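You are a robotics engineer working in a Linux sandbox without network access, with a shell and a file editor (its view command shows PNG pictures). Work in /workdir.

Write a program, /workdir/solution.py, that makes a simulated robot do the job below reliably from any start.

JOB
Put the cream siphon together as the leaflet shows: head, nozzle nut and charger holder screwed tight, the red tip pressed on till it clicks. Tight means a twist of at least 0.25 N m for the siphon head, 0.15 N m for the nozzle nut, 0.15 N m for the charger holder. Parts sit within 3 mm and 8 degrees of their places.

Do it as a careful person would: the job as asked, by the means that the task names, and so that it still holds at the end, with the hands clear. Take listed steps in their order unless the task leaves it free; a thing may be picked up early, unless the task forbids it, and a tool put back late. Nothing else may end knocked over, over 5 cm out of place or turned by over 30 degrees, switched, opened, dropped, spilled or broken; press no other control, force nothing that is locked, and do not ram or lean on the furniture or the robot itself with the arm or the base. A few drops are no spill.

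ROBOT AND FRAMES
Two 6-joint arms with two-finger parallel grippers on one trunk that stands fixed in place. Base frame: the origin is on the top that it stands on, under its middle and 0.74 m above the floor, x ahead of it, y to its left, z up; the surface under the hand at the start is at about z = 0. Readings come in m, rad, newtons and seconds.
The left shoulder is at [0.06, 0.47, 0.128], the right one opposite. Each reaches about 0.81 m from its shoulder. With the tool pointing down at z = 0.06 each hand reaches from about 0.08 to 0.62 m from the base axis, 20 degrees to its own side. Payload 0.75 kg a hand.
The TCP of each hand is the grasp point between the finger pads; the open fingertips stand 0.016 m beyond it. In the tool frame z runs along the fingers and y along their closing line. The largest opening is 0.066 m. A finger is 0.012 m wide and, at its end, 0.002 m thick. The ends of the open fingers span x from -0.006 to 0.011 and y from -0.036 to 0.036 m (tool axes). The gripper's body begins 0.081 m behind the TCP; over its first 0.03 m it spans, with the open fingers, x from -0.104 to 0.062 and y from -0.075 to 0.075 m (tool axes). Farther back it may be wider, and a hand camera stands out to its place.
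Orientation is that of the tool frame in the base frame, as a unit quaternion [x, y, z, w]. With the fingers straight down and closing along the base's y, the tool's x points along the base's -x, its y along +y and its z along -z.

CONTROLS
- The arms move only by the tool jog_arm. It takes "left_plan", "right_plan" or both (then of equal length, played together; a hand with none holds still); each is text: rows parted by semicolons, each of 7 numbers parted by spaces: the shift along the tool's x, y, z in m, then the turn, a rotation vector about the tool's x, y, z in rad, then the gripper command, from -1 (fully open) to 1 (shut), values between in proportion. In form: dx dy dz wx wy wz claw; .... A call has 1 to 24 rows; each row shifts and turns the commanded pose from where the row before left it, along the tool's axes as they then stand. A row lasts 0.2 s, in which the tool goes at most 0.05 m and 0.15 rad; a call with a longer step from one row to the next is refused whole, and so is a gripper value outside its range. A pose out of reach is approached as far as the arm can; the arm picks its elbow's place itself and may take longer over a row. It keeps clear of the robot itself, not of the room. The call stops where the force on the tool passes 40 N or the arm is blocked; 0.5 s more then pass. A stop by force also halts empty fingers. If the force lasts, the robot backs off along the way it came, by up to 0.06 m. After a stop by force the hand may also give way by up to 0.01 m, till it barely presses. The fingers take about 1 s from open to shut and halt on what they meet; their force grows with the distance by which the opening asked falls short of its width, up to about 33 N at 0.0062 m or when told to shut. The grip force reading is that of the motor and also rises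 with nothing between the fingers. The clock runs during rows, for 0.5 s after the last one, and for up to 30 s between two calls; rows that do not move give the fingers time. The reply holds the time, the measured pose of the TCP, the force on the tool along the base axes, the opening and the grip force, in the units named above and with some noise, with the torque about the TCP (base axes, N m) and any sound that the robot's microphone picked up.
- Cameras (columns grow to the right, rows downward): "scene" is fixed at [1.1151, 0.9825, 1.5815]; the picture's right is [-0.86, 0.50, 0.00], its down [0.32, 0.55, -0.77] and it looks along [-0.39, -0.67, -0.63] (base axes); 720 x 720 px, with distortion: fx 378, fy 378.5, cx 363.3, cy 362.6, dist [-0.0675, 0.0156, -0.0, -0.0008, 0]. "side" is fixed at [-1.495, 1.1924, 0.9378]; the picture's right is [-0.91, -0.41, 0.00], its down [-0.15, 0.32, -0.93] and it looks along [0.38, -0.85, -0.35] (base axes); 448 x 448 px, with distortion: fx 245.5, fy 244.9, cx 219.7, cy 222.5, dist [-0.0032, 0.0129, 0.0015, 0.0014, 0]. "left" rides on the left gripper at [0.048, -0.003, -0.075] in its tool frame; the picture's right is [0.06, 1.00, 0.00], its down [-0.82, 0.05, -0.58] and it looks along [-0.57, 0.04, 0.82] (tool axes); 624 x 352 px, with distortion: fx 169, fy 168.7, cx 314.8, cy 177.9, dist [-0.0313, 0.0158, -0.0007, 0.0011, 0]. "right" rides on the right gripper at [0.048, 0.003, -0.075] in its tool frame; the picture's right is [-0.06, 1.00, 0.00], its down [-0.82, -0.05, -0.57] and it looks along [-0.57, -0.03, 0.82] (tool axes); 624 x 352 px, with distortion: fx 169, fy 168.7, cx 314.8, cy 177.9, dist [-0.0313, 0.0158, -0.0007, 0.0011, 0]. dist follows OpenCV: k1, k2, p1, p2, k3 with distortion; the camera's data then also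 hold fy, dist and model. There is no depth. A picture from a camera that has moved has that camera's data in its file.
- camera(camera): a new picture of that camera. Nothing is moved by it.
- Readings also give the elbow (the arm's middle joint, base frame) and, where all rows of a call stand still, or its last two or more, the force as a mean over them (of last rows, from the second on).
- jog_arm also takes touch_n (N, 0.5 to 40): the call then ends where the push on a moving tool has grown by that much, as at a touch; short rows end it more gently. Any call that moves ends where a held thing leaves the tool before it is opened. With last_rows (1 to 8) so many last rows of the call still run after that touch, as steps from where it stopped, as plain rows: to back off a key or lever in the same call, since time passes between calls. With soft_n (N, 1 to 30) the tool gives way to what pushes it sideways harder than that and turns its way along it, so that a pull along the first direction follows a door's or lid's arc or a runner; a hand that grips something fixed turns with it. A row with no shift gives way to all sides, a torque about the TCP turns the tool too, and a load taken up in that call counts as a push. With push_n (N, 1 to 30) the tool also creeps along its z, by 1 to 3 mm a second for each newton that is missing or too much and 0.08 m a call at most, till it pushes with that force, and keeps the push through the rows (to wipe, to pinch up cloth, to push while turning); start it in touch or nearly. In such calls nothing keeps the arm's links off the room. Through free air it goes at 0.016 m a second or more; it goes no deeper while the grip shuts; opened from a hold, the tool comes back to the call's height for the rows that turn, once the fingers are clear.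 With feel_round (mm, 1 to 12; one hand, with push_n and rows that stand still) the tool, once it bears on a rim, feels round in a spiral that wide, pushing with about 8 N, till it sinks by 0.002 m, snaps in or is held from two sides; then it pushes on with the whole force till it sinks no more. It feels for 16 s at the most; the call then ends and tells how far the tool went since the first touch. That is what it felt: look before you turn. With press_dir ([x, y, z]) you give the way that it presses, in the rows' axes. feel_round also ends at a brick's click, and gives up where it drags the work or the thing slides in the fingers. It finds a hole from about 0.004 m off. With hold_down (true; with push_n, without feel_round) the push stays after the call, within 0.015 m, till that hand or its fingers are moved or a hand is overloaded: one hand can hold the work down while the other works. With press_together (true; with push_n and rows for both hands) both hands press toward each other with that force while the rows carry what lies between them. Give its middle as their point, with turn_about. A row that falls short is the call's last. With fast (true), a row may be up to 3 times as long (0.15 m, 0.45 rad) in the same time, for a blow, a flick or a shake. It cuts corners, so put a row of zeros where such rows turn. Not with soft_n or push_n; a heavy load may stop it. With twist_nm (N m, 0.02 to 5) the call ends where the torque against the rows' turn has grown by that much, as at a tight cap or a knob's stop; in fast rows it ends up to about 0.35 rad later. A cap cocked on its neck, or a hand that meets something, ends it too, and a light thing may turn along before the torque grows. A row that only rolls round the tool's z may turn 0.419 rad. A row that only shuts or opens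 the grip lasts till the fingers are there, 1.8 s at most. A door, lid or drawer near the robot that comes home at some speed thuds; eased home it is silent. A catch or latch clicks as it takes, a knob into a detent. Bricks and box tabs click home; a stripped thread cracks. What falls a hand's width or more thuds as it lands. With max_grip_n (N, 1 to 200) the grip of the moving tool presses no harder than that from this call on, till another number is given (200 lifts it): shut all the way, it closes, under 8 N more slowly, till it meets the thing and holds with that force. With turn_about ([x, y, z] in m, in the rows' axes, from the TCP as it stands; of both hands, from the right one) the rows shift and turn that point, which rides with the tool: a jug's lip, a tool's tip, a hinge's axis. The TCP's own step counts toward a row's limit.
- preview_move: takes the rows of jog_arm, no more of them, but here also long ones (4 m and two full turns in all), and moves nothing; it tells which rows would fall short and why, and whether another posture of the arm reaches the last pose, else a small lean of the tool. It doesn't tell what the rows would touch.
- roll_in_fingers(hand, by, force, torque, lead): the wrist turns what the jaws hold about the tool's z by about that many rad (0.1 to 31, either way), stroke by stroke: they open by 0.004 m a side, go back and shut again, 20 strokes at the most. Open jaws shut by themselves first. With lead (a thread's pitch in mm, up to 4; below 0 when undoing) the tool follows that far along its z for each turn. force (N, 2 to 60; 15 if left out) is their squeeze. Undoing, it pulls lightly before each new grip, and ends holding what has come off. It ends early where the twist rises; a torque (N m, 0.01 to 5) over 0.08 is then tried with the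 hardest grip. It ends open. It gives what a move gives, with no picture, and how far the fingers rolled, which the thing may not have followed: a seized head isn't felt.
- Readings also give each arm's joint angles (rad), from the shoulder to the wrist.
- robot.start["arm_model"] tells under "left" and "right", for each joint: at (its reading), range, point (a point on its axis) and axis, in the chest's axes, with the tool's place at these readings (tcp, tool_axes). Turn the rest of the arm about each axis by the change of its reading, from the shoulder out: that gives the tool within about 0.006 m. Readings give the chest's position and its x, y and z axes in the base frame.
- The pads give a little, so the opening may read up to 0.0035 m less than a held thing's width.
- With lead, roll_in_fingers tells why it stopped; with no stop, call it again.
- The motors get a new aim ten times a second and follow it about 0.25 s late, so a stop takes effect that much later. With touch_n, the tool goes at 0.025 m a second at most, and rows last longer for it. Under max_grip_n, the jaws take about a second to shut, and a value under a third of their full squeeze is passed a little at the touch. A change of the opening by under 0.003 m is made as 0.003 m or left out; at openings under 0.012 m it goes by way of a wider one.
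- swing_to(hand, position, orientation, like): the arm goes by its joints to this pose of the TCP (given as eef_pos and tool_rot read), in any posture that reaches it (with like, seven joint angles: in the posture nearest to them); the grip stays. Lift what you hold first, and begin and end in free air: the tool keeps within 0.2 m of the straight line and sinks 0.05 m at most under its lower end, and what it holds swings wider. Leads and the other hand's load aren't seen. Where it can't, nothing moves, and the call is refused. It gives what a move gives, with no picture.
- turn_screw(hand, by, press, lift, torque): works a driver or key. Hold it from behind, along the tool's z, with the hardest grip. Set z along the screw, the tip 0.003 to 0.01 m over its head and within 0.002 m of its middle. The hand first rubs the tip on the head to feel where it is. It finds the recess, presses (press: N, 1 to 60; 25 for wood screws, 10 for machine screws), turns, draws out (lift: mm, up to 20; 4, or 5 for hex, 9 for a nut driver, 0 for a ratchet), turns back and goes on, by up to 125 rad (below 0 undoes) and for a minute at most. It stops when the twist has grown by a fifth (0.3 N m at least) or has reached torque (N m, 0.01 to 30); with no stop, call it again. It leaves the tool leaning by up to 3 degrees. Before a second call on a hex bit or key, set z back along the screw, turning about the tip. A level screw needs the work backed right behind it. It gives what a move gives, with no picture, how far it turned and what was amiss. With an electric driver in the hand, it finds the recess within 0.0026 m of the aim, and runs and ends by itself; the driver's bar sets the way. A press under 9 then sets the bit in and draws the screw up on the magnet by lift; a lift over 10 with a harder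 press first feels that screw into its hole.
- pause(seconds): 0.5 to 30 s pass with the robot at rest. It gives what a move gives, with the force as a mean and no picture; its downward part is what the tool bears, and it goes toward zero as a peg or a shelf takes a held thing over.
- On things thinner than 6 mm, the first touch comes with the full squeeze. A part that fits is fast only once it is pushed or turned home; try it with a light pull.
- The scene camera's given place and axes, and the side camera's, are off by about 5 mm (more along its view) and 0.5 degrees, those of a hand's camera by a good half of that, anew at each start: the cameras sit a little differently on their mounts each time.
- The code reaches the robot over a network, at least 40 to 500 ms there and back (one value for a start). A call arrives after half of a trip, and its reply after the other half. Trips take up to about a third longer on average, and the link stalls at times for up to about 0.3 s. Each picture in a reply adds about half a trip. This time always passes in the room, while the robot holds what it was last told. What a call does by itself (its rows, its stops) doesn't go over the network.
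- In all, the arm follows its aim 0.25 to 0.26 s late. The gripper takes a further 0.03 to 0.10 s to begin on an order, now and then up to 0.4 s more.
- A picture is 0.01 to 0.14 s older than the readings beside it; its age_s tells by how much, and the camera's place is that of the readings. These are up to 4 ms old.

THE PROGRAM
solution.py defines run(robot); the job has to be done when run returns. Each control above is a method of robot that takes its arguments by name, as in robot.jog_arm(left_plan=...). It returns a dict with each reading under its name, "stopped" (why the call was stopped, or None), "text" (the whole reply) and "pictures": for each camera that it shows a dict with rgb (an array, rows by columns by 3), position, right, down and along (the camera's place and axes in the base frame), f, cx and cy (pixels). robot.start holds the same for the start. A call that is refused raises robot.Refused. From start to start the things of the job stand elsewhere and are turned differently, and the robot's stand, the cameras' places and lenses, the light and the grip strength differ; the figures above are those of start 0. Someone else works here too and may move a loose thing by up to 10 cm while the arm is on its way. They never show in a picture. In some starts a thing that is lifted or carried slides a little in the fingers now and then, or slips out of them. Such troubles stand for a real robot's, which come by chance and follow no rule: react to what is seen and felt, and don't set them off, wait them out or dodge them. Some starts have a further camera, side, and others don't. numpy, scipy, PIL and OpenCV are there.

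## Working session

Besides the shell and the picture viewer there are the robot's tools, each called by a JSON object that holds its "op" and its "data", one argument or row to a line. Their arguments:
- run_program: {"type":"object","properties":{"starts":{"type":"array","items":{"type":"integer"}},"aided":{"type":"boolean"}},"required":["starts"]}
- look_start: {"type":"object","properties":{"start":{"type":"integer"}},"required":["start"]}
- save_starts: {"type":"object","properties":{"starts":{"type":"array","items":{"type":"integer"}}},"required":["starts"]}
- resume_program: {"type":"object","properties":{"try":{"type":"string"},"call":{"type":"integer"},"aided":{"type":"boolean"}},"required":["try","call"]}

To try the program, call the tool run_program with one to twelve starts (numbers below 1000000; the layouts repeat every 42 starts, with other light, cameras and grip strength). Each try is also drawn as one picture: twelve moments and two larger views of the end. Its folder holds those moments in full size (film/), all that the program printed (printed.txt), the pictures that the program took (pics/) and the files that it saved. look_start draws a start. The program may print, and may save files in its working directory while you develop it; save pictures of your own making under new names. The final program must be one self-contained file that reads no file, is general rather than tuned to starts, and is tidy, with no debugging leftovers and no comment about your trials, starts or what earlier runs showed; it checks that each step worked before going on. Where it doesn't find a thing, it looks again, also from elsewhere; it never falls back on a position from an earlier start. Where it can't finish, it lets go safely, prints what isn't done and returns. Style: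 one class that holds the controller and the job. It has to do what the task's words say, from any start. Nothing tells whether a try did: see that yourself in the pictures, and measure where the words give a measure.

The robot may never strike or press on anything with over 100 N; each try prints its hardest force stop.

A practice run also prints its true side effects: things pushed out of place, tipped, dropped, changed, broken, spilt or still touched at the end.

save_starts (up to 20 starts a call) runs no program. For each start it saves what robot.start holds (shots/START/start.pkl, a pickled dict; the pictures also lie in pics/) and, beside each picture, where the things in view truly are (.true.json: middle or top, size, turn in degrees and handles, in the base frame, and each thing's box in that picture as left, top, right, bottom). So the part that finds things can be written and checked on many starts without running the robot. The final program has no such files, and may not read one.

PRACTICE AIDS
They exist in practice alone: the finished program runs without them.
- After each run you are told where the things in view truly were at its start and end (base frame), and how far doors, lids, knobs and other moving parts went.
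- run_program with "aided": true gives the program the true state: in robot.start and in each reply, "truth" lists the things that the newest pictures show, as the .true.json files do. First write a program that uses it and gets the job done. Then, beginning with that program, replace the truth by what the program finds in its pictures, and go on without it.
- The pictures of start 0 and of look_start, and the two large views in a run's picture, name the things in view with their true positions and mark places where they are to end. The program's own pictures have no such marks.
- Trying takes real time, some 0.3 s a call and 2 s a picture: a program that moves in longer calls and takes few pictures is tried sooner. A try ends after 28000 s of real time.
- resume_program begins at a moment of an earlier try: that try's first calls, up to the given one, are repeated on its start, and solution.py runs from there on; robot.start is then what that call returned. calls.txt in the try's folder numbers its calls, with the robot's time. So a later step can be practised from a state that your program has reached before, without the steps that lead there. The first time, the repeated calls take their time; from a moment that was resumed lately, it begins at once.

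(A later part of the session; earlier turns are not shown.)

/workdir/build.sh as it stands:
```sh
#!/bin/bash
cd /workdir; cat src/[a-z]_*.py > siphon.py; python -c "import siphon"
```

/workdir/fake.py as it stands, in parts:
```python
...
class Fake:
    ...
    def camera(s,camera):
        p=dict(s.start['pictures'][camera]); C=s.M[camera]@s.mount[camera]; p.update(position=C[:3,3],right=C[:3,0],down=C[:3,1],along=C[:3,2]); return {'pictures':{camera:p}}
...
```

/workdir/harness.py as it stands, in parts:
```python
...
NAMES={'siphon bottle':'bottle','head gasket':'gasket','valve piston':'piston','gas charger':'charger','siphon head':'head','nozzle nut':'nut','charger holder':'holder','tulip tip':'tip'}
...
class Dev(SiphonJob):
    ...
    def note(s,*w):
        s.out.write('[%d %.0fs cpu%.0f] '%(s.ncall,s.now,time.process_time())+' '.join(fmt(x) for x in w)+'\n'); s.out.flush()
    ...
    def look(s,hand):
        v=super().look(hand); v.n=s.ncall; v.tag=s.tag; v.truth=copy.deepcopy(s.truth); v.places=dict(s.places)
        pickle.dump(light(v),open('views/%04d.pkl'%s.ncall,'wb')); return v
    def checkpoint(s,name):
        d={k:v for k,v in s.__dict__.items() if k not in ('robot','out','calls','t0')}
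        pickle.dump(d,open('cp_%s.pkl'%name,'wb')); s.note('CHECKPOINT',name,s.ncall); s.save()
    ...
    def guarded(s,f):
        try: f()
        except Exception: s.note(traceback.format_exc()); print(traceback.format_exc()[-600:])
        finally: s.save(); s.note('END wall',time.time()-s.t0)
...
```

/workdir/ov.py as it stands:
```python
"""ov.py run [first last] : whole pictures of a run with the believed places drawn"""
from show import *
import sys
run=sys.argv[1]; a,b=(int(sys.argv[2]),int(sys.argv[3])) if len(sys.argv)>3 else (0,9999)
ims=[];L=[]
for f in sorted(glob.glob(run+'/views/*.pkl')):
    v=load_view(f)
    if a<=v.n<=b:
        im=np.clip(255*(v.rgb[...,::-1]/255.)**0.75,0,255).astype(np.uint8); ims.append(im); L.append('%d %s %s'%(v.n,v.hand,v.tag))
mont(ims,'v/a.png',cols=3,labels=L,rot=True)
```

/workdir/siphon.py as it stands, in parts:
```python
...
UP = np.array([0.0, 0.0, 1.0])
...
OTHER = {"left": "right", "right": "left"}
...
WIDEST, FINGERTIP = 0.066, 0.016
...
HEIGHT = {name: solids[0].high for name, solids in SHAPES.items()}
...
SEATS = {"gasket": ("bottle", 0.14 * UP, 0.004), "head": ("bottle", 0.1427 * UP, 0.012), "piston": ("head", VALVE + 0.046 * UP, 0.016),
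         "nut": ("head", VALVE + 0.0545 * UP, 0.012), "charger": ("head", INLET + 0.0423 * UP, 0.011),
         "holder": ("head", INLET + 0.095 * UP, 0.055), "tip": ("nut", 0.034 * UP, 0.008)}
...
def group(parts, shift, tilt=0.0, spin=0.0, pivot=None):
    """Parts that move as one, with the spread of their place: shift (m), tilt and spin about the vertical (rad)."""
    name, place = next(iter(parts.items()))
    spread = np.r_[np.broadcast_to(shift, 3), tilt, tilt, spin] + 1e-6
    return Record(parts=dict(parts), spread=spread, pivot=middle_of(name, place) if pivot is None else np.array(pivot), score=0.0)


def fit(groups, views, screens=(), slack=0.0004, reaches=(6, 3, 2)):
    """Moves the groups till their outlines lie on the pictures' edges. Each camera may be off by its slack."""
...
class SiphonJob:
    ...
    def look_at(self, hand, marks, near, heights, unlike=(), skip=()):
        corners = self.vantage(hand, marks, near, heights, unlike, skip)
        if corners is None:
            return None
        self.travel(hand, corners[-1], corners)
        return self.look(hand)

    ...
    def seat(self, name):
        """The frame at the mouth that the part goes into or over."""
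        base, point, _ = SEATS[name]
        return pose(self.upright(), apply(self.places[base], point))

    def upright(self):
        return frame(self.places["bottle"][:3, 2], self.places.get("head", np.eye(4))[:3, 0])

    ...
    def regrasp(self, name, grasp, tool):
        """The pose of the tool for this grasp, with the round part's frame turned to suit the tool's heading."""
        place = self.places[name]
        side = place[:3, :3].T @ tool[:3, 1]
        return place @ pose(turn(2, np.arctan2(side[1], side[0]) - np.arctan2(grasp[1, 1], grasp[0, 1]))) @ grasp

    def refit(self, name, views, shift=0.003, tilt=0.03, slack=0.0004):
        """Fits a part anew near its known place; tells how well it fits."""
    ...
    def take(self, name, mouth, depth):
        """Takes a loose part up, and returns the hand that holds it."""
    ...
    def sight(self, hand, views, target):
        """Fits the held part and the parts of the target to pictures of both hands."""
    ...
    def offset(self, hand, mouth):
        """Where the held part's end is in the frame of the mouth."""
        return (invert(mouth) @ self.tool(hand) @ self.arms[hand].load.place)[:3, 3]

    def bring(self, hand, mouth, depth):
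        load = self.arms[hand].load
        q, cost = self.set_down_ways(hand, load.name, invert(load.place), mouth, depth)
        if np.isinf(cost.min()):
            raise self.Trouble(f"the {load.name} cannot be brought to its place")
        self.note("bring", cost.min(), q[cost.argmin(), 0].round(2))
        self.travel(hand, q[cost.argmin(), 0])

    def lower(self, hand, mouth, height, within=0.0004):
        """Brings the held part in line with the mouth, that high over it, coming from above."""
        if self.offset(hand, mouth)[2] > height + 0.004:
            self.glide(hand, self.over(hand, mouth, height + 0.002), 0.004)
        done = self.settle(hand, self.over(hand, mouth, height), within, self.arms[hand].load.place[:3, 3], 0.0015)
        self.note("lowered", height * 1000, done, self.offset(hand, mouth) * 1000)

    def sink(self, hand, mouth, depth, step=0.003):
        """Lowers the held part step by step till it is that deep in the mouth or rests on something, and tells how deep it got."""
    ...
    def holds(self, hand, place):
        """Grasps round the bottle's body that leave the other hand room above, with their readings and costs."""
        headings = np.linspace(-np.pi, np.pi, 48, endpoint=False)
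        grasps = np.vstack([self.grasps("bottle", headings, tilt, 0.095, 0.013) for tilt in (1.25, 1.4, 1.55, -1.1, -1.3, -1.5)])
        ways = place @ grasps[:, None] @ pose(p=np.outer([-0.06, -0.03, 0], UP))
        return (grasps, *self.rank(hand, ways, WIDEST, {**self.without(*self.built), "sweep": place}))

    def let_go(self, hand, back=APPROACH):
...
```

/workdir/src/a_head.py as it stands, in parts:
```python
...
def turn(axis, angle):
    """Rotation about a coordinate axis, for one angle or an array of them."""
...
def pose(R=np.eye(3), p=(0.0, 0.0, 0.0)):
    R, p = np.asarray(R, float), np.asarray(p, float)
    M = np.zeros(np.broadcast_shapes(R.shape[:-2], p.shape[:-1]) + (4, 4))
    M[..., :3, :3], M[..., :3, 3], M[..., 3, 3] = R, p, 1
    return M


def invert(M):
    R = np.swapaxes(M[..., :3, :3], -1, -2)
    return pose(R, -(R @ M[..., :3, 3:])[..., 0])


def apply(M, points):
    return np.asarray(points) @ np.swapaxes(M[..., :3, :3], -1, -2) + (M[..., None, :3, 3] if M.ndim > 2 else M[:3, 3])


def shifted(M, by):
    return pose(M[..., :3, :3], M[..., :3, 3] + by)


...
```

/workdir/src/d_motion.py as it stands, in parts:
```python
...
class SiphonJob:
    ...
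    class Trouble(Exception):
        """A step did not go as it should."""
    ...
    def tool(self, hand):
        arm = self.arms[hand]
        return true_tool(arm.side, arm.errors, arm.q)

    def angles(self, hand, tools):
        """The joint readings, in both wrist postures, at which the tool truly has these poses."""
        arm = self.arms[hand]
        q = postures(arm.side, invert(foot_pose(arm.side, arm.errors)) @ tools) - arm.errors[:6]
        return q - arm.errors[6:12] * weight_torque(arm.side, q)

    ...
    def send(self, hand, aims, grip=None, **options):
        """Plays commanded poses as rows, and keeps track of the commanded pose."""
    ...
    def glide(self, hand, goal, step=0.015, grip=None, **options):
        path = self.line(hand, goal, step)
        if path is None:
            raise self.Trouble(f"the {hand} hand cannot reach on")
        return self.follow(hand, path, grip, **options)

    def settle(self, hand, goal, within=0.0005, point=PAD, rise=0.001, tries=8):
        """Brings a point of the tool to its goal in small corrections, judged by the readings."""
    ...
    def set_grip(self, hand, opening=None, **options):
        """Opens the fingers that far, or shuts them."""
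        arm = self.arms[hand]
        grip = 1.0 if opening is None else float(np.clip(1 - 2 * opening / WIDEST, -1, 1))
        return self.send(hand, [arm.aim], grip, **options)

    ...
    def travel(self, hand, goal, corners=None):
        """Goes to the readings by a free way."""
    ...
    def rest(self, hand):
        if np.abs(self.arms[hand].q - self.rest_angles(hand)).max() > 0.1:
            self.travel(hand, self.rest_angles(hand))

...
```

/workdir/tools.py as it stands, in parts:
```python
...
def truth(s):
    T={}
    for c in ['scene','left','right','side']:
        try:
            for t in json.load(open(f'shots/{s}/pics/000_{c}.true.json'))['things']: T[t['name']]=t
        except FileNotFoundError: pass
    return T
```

```bash
cd /workdir && cat runs/012_start0/log.txt | cut -c1-260; python ov.py runs/012_start0
```

```text
[133 310s cpu1] grasp gasket left cost 1.43 tilt -0.04 [ 0.71  0.52  1.34 -0.07  1.26 -1.51]
[137 318s cpu1] refit gasket 0.7989 [ 0.6555 -1.0951  0.373 ]
[138 320s cpu1]    settle [-0.9 -0.4 -2.2] [-3. -5.  2.]
[139 321s cpu1]    settle [-0.3 -0.9  2. ] [-0. -3.  2.]
[140 322s cpu1]    settle [-0.8 -0.5 -0.2] [-1. -3.  2.]
[141 324s cpu1]    settle [-0.4  0.1 -0.2] [-1. -3.  3.]
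[142 324s cpu1] refit gasket 0.832 [-0.1827 -0.0946  0.1781]
[143 326s cpu1]    settle [ 1.4  0.9 -0.9] [-0.  6.  1.]
[144 328s cpu1]    settle [ 0.6 -0.9  1.9] [-1. -1. -2.]
[145 329s cpu1]    settle [0.7 0.1 1. ] [ 3. -3. -3.]
[146 330s cpu1]    settle [-0.1 -0.2  0.9] [1. 0. 1.]
[147 332s cpu1] width 0.0073
[149 334s cpu1] CHECKPOINT gasket_up 149
[149 334s cpu1] bring 0.8889 [0.95 0.27 1.3  0.01 1.57 0.73]
[156 353s cpu1] eye [-0.1323  0.0042  0.0506]
[158 353s cpu2] sight 0.6909 [ 0.1264  0.6771 -0.7396] 0.7388 [ 0.3256  2.1589 -0.5476]
[158 353s cpu2] offset [ 1.6416  0.8046 34.5226]
[159 357s cpu2]    settle [ 1.1  1.4 -2.1] [ 1. -2.  0.]
[160 359s cpu2]    settle [ 0.7  0.8 -1.5] [-3.  0.  1.]
[161 360s cpu2]    settle [ 0.5  0.7 -0.6] [-1.  1. -0.]
[162 361s cpu2]    settle [ 0.3 -1.1 -0.5] [-7. -3.  1.]
[163 362s cpu2]    settle [-0.6  0.2 -0.3] [-2.  1.  0.]
[164 364s cpu2]    settle [-0.1 -0.4  0.8] [-4. -1.  1.]
[165 365s cpu2]    settle [ 0.5 -0.7  0.9] [-6. -4.  0.]
[166 366s cpu2]    settle [ 0.1 -0.2 -0.9] [-3. -2.  0.]
[166 366s cpu2] lowered 10 True [-0.0665  0.1872 10.8964]
[168 366s cpu2] sight 0.6975 [ 0.0967  0.0773 -0.2528] 0.6822 [-0.0042  0.1317  0.1046]
[168 366s cpu2] offset [-0.0298  0.0036 10.2436]
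[169 369s cpu2]    settle [-1.   0.6 -3.6] [6. 2. 0.]
[170 370s cpu2]    settle [-1.   0.4 -0.5] [ 6.  2. -0.]
[171 371s cpu2]    settle [-0.4 -0.2  0.4] [-3.  2.  0.]
[172 373s cpu2]    settle [1.  0.4 0.6] [-1. -3.  1.]
[173 374s cpu2]    settle [0.7 0.2 0.6] [-2. -2.  1.]
[174 375s cpu2]    settle [-0.1 -0.5  0.6] [-3. -2. -1.]
[175 376s cpu2]    settle [-0.  -0.7  0.6] [-3. -2. -1.]
[176 378s cpu2]    settle [-0.8  0.5  1. ] [ 2.  1. -1.]
[177 379s cpu2] lowered 3 False [ 0.5787 -0.5069  1.6345]
[179 379s cpu2] sight 0.6805 [0.0882 0.0081 0.0546] 0.6766 [0.2137 0.2859 0.4026]
[179 379s cpu2] offset [ 0.4869 -0.6099  1.4391]
[179 379s cpu2]    settle [-0.6  0.5  0.6] [2. 3. 0.]
[180 382s cpu2]    settle [0.1 0.1 0.6] [-1.  3. -0.]
[180 382s cpu2] lowered 2 True [-0.1084 -0.12    1.4241]
[180 382s cpu2] CHECKPOINT gasket_over 180
[181 383s cpu2]    sink [-0.2278  0.4497 -0.1761] 0.5998 [1.6, -2.0, 2.4]
[182 384s cpu2]    sink [ 0.3516 -0.1309 -2.8466] 0 [1.2, -1.3, 2.9]
[183 385s cpu2]    sink [ 0.3033  0.1818 -4.5806] 0.3989 [2.0, -1.7, 2.9]
[183 385s cpu2] sunk 0.004581
[185 385s cpu2] CHECKPOINT gasket_in 185
[187 390s cpu2]    settle [0.1 1.  3. ] [ 1. -2. -2.]
[189 390s cpu2] [('siphon bottle', [0.313, 0.138, 0.08], 0, [0.01, 0.15]), ('head gasket', [0.313, 0.138, 0.148], 0, [0.142, 0.153])]
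[189 390s cpu2] CHECKPOINT gasket 189
[189 390s cpu2] grasp head left cost 1.244 tilt -0.02 [ 1.23  0.56  1.29 -0.01  1.29  0.83]
[195 407s cpu3] refit head 0.6497 [ 0.4382  1.5144 -0.35  ]
[196 408s cpu3]    settle [ 0.   1.4 -0.8] [-4.  1. -4.]
[197 410s cpu3]    settle [ 0.8 -0.4  2. ] [-8. -2.  2.]
[198 411s cpu3]    settle [ 0.3 -0.2  0.6] [-8. -2.  4.]
[199 411s cpu3] refit head 0.6547 [-0.2728 -0.0218  0.0848]
[200 413s cpu3]    settle [-1.3  1.3 -4.6] [13.  6. -1.]
[201 415s cpu3]    settle [-0.6  0.  -0.9] [ 8.  5. -2.]
[202 417s cpu3] width 0.0588
[204 419s cpu3] CHECKPOINT head_up 204
[204 419s cpu3] bring 0.7714 [ 0.93  0.21  1.37 -0.02  1.55  0.03]
[208 429s cpu3] eye [-0.0523 -0.1248  0.0343]
[210 429s cpu3] sight 0.6558 [ 1.4715 -0.1775  0.8668] 0.6537 [-0.7351 -0.585  -0.1052]
[210 429s cpu3] offset [-0.622   1.752  38.3409]
[211 433s cpu3]    settle [-1.  -0.1 -1.2] [ 1. -2. -0.]
[212 435s cpu3]    settle [-0.2 -1.2 -0.9] [-4. -6. -0.]
[213 436s cpu3]    settle [-0.9 -0.5 -0.2] [-6.  1.  0.]
[214 437s cpu3]    settle [-0.5 -0.3 -0.2] [-5. -1.  0.]
[215 439s cpu3]    settle [ 0.7  0.6 -0.1] [-2. -5.  0.]
[216 440s cpu3]    settle [ 0.6  0.7 -0. ] [-0. -6.  0.]
[217 441s cpu3]    settle [-1.  -0.3  0.1] [-6.  1. -4.]
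[218 442s cpu3]    settle [0.1 0.2 0.1] [-3. -5. -0.]
[218 442s cpu3] lowered 10 True [-0.1157 -0.2296  9.9362]
[220 442s cpu3] sight 0.6291 [ 0.028  -0.0396 -0.0002] 0.6426 [ 0.1084  0.0555 -0.302 ]
[220 442s cpu3] offset [-0.3836 -0.0319 10.1002]
[221 445s cpu3]    settle [-0.6  1.1 -4.4] [4. 5. 0.]
[222 446s cpu3]    settle [ 0.   0.3 -1.5] [0. 2. 0.]
[222 446s cpu3] lowered 3 True [-0.0246 -0.2776  4.4564]
[224 446s cpu3] sight 0.6131 [ 0.0129 -0.0017 -0.0165] 0.6632 [ 0.3363 -0.6077  0.4451]
[224 446s cpu3] offset [-0.1831 -0.1575  3.9378]
[224 446s cpu3]    settle [ 0.2  0.2 -1.9] [-12.   0.  -0.]
[225 449s cpu3]    settle [ 0.1  0.3 -0.6] [-8. -1. -0.]
[225 449s cpu3] lowered 2 True [-0.1067 -0.2713  2.5829]
[225 449s cpu3] CHECKPOINT head_over 225
[226 450s cpu3]    sink [-0.6631  0.0833 -1.4508] 0 [4.9, -8.2, 0.5]
[227 451s cpu3]    sink [-0.0046  0.2643 -6.1105] 0 [5.1, -7.6, 0.2]
[228 452s cpu3]    sink [ 0.1173 -0.0878 -9.2433] 0 [3.4, -4.9, 5.3]
[229 453s cpu3]    sink [ 0.0479  0.0613 -9.2815] 2.943 [2.0, -3.4, 13.6]
[230 454s cpu3]    sink [ 0.3415 -0.2675 -9.2684] 5.962 [2.0, -2.3, 15.8]
[231 455s cpu3] sunk 0.009268
[233 455s cpu3] CHECKPOINT head_in 233
[235 461s cpu3]    settle [-0.3 -0.2  2.6] [-6. -4.  1.]
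[237 461s cpu3] [('siphon bottle', [0.312, 0.138, 0.08], 0, [0.01, 0.15]), ('head gasket', [0.312, 0.138, 0.148], 0, [0.142, 0.153]), ('siphon head', [0.322, 0.135, 0.167], 0, [0.144, 0.19])]
[237 461s cpu3] CHECKPOINT head 237
[237 461s cpu3] END wall 231.2
```

View /workdir/v/a.png

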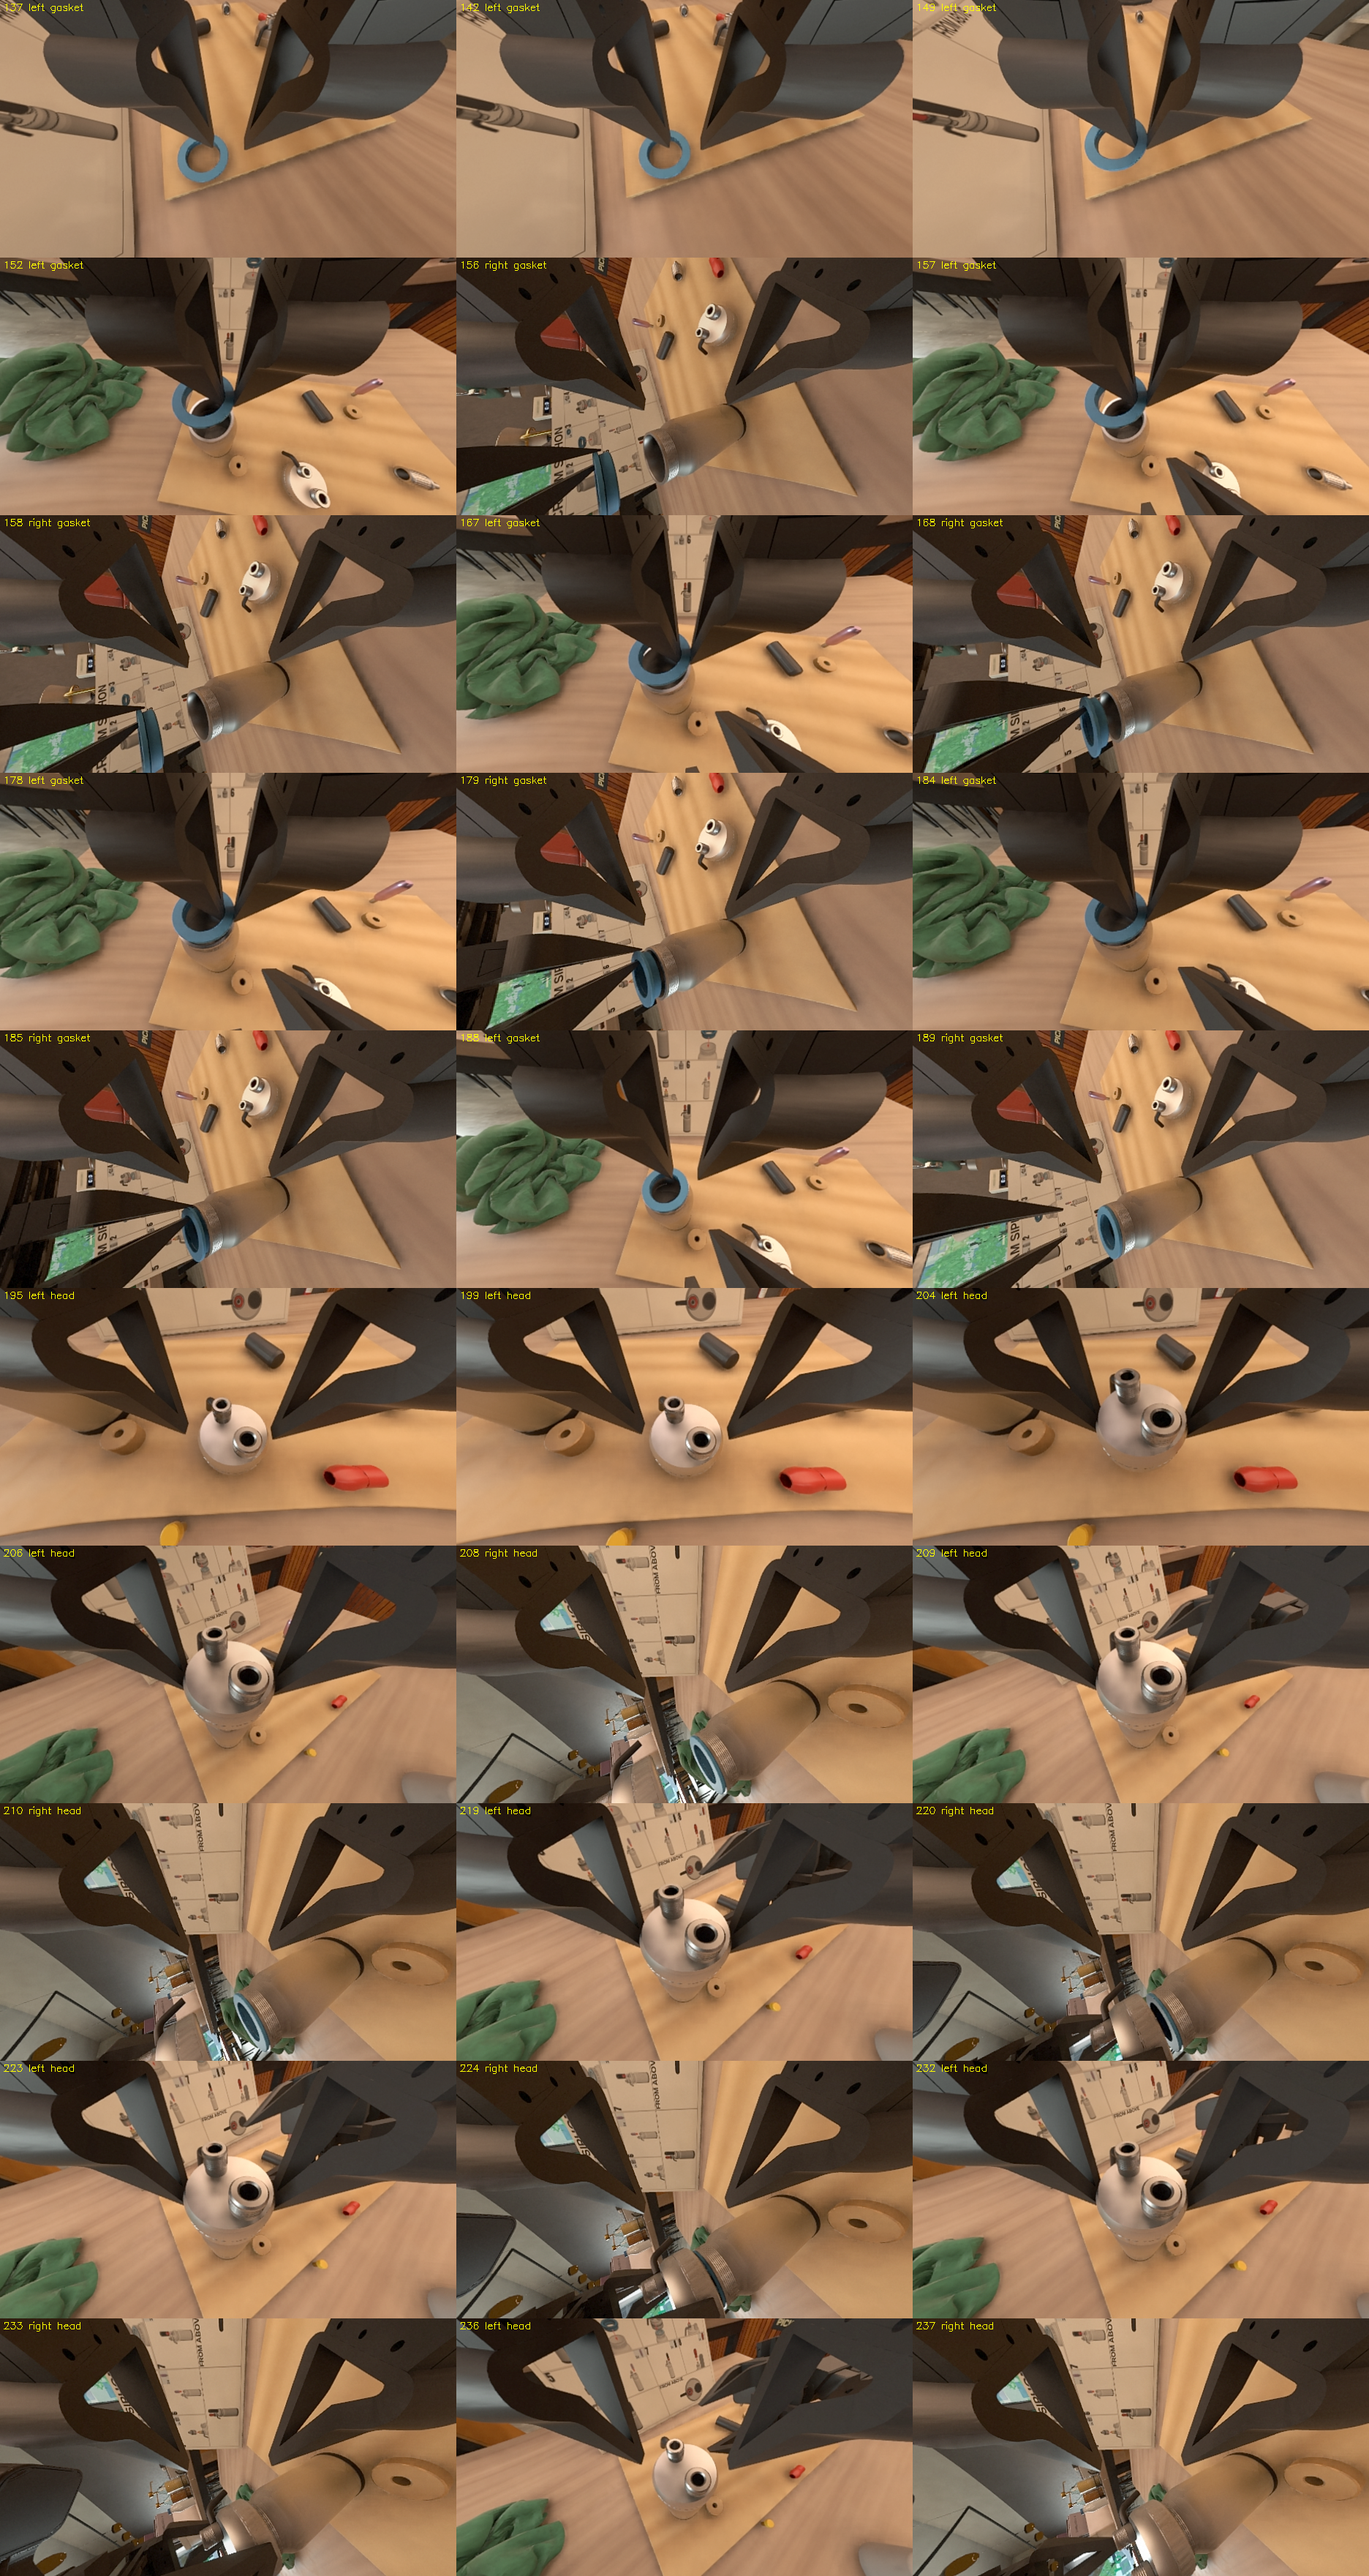

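```bash
cd /workdir && cat > src/g_screw.py <<'E'
    # ------------------------------------------------------------ screwing and pressing

    def refit_built(self, views, shift=0.003):
        """Fits all that is put together so far, as one thing."""
        found, = fit([group({name: self.places[name] for name in self.built}, (shift, shift, 0.001), 0.01, 0.03 * ("head" in self.built))], views,
                     slack=0.0004 * (len(views) > 1))
        self.note("refit built", found.score, (found.parts["bottle"] - self.places["bottle"])[:3, 3] * 1000)
        self.places.update(found.parts)
        return found.score

    def hold_bottle(self, hand):
        grasps, q, cost = self.holds(hand, pose(p=self.places["bottle"][:3, 3]))
        if np.isinf(cost.min()):
            raise self.Trouble("the bottle cannot be held where it stands")
        self.note("hold", cost.min(), cost.argmin() // 48, q[cost.argmin(), 0].round(2))
        self.set_grip(hand, WIDEST, max_grip_n=200)
        self.travel(hand, q[cost.argmin(), 0])
        for back in (0.035, 0.0):
            self.refit_built([self.look(hand)])
            goal = self.regrasp("bottle", grasps[cost.argmin()], self.tool(hand)) @ pose(p=(0, 0, -back))
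            self.glide(hand, goal, 0.006)
            self.settle(hand, goal, 0.001, rise=0.003)
        self.set_grip(hand)
        self.note("holds", self.arms[hand].opening)

    def from_above(self, hand, name, roll, height, depth):
        """The tool's pose on the part's axis, with the last joint about at this roll."""
        place = self.places[name]
        tools = pose(self.upright(), place[:3, 3]) @ self.grasps(name, np.linspace(-np.pi, np.pi, 120, endpoint=False), 0.0, height, depth, 0.0)
        cost = np.abs(self.angles(hand, tools)[:, 0, 5] - roll)
        if name == "head":
            cost += 9 * (np.abs(tools[:, :3, 0] @ place[:3, 0]) < 0.8)
        return tools[np.nan_to_num(cost, nan=np.inf).argmin()]

    def roll(self, hand, angle, step, **options):
        """Turns the last joint alone."""
        arm = self.arms[hand]
        count = int(np.ceil(abs(angle) / step))
        return self.send(hand, list(arm.aim @ pose(turn(2, angle * np.arange(1, count + 1) / count))), **options)

E
./build.sh; cat >> harness.py <<'E'
def tr(j,name):
    t=j.truth[[a for a,b in NAMES.items() if b==name][0]]; return name,t['centre'],t['yaw'],t['tilt'],t['foot_top_z']
def put(j,name,target,extra=0.0):
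    j.tag=name; depth=SEATS[name][2]; j.rest('left'); j.rest('right')
    hand=j.take(name,j.seat(name),depth); j.look(hand); j.checkpoint(name+'_up')
    j.bring(hand,j.seat(name),depth); own=j.look(hand); m=j.seat(name)
    marks=apply(m,np.outer([-0.02,0,0.03,0.03+min(0.03,HEIGHT[name])],UP))
    v=j.look_at(OTHER[hand],marks,0.11,(0.15,0.6),[own.camera[:3,3]],skip=j.built); j.note('eye',v.camera[:3,3]-m[:3,3])
    for h in (0.010,0.003,0.002):
        j.sight(hand,[j.look(hand),j.look(OTHER[hand])],target); j.note('offset',j.offset(hand,j.seat(name))*1000)
        j.lower(hand,j.seat(name),h,0.002 if h>0.005 else 0.0005)
    j.checkpoint(name+'_over')
    j.note('sunk',j.sink(hand,j.seat(name),depth+extra)); j.look(hand); j.look(OTHER[hand]); j.checkpoint(name+'_in')
    j.let_go(hand); j.look(hand); j.look(OTHER[hand]); j.built.append(name)
    j.note([tr(j,n) for n in j.built]); j.checkpoint(name)
E
cat > solution.py <<'E'
import sys; sys.path.insert(0,'/workdir')
from harness import *
def run(robot):
    j=Dev(robot,'/workdir/runs/012_start0/cp_head.pkl')
    def job():
        hand=j.turner; arm=j.arms[hand]; j.tag='hold'; name='head'
        j.places['gasket']=j.places['bottle']@pose(p=(0,0,0.1317))
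        j.hold_bottle(OTHER[hand]); j.look(OTHER[hand]); j.checkpoint('held'); j.tag='screw'
        j.set_grip(hand,WIDEST)
        for stroke in range(6):
            goal=j.from_above(hand,name,-2.2,0.015,0.008)
            j.travel(hand,j.angles(hand,shifted(goal,0.045*UP))[0])
            v=j.look(hand); j.refit(name,[v],0.002,0.005,slack=0); goal=j.from_above(hand,name,arm.q[5],0.015,0.008)
            j.glide(hand,shifted(goal,0.025*UP),0.006); j.settle(hand,shifted(goal,0.025*UP),0.001,rise=0.003)
            j.glide(hand,goal,0.006); j.settle(hand,goal,0.001,rise=0.002); j.set_grip(hand,max_grip_n=200); j.note('grip',arm.opening,arm.q[5])
            inhand=invert(j.tool(hand))@j.places[name]; j.checkpoint('grip%d'%stroke)
            j.glide(hand,shifted(j.tool(hand),-0.002*UP))
            while arm.q[5]<2.3:
                r=j.roll(hand,min(0.8,2.4-arm.q[5]),0.1,twist_nm=0.4); j.look(hand)
                j.note('q6',arm.q[5],'z',j.tool(hand)[2,3]*1000,r[hand+'_moment'],r[hand+'_ft_force'],r[OTHER[hand]+'_moment'],tr(j,name),tr(j,'bottle')[1:3])
                if r['stopped']: j.note(r['text'][-900:]); j.checkpoint('tight'); return
            j.places[name]=j.tool(hand)@inhand
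            j.set_grip(hand,WIDEST); goal=shifted(j.tool(hand),0.045*UP); j.glide(hand,goal,0.006); j.settle(hand,goal,0.005,rise=0.008); arm.strained=True
    j.guarded(job)
E
```

```text
(no output)
```

{"op": "resume_program", "data": {
  "try": "012_start0",
  "call": 237,
  "aided": true
}}

```text
start 0: the program ran to its end; ended at 656 s after 212 calls; force stops 1, the hardest at 40 N; side effects: cream bottle is still touched; cream head is still touched; picture: runs/013_start0/film.png
truly, at the start (base frame, m): siphon bottle middle [0.345, 0.006, 0.08], turned 127.0 degrees; head gasket middle [0.459, 0.153, 0.016], turned -120.0 degrees; valve piston middle [0.177, 0.066, 0.013], turned 128.0 degrees; gas charger middle [0.367, -0.209, 0.042], turned -59.0 degrees; siphon head middle [0.236, 0.008, 0.033], turned -165.0 degrees; nozzle nut middle [0.22, -0.08, 0.022], turned -169.0 degrees; charger holder middle [0.347, -0.087, 0.024], turned -78.0 degrees; tulip tip middle [0.17, -0.073, 0.019], turned -107.0 degrees; siphon parts board middle [0.302, -0.035, 0.014], turned -106.0 degrees; siphon leaflet middle [0.597, -0.032, 0.133], turned -100.0 degrees
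truly, at the end (base frame, m): siphon bottle middle [0.276, 0.135, 0.086], turned 121.0 degrees; gas charger middle [0.367, -0.207, 0.042], turned -59.0 degrees; siphon head middle [0.243, 0.1, 0.158], turned 97.0 degrees; charger holder middle [0.347, -0.089, 0.023], turned -81.0 degrees; siphon parts board middle [0.302, -0.033, 0.014], turned -106.0 degrees; green staff t-shirt middle [0.458, 0.451, 0.04], its own corners (two of the hem, then the upper outer ends) [[0.504, 0.334, 0.002], [0.343, 0.486, 0.002], [0.345, 0.468, 0.019], [0.51, 0.444, 0.001]], the middle of its top edge [0.395, 0.518, 0.011], 14% lying open; siphon leaflet middle [0.597, -0.032, 0.133], turned -100.0 degrees
```

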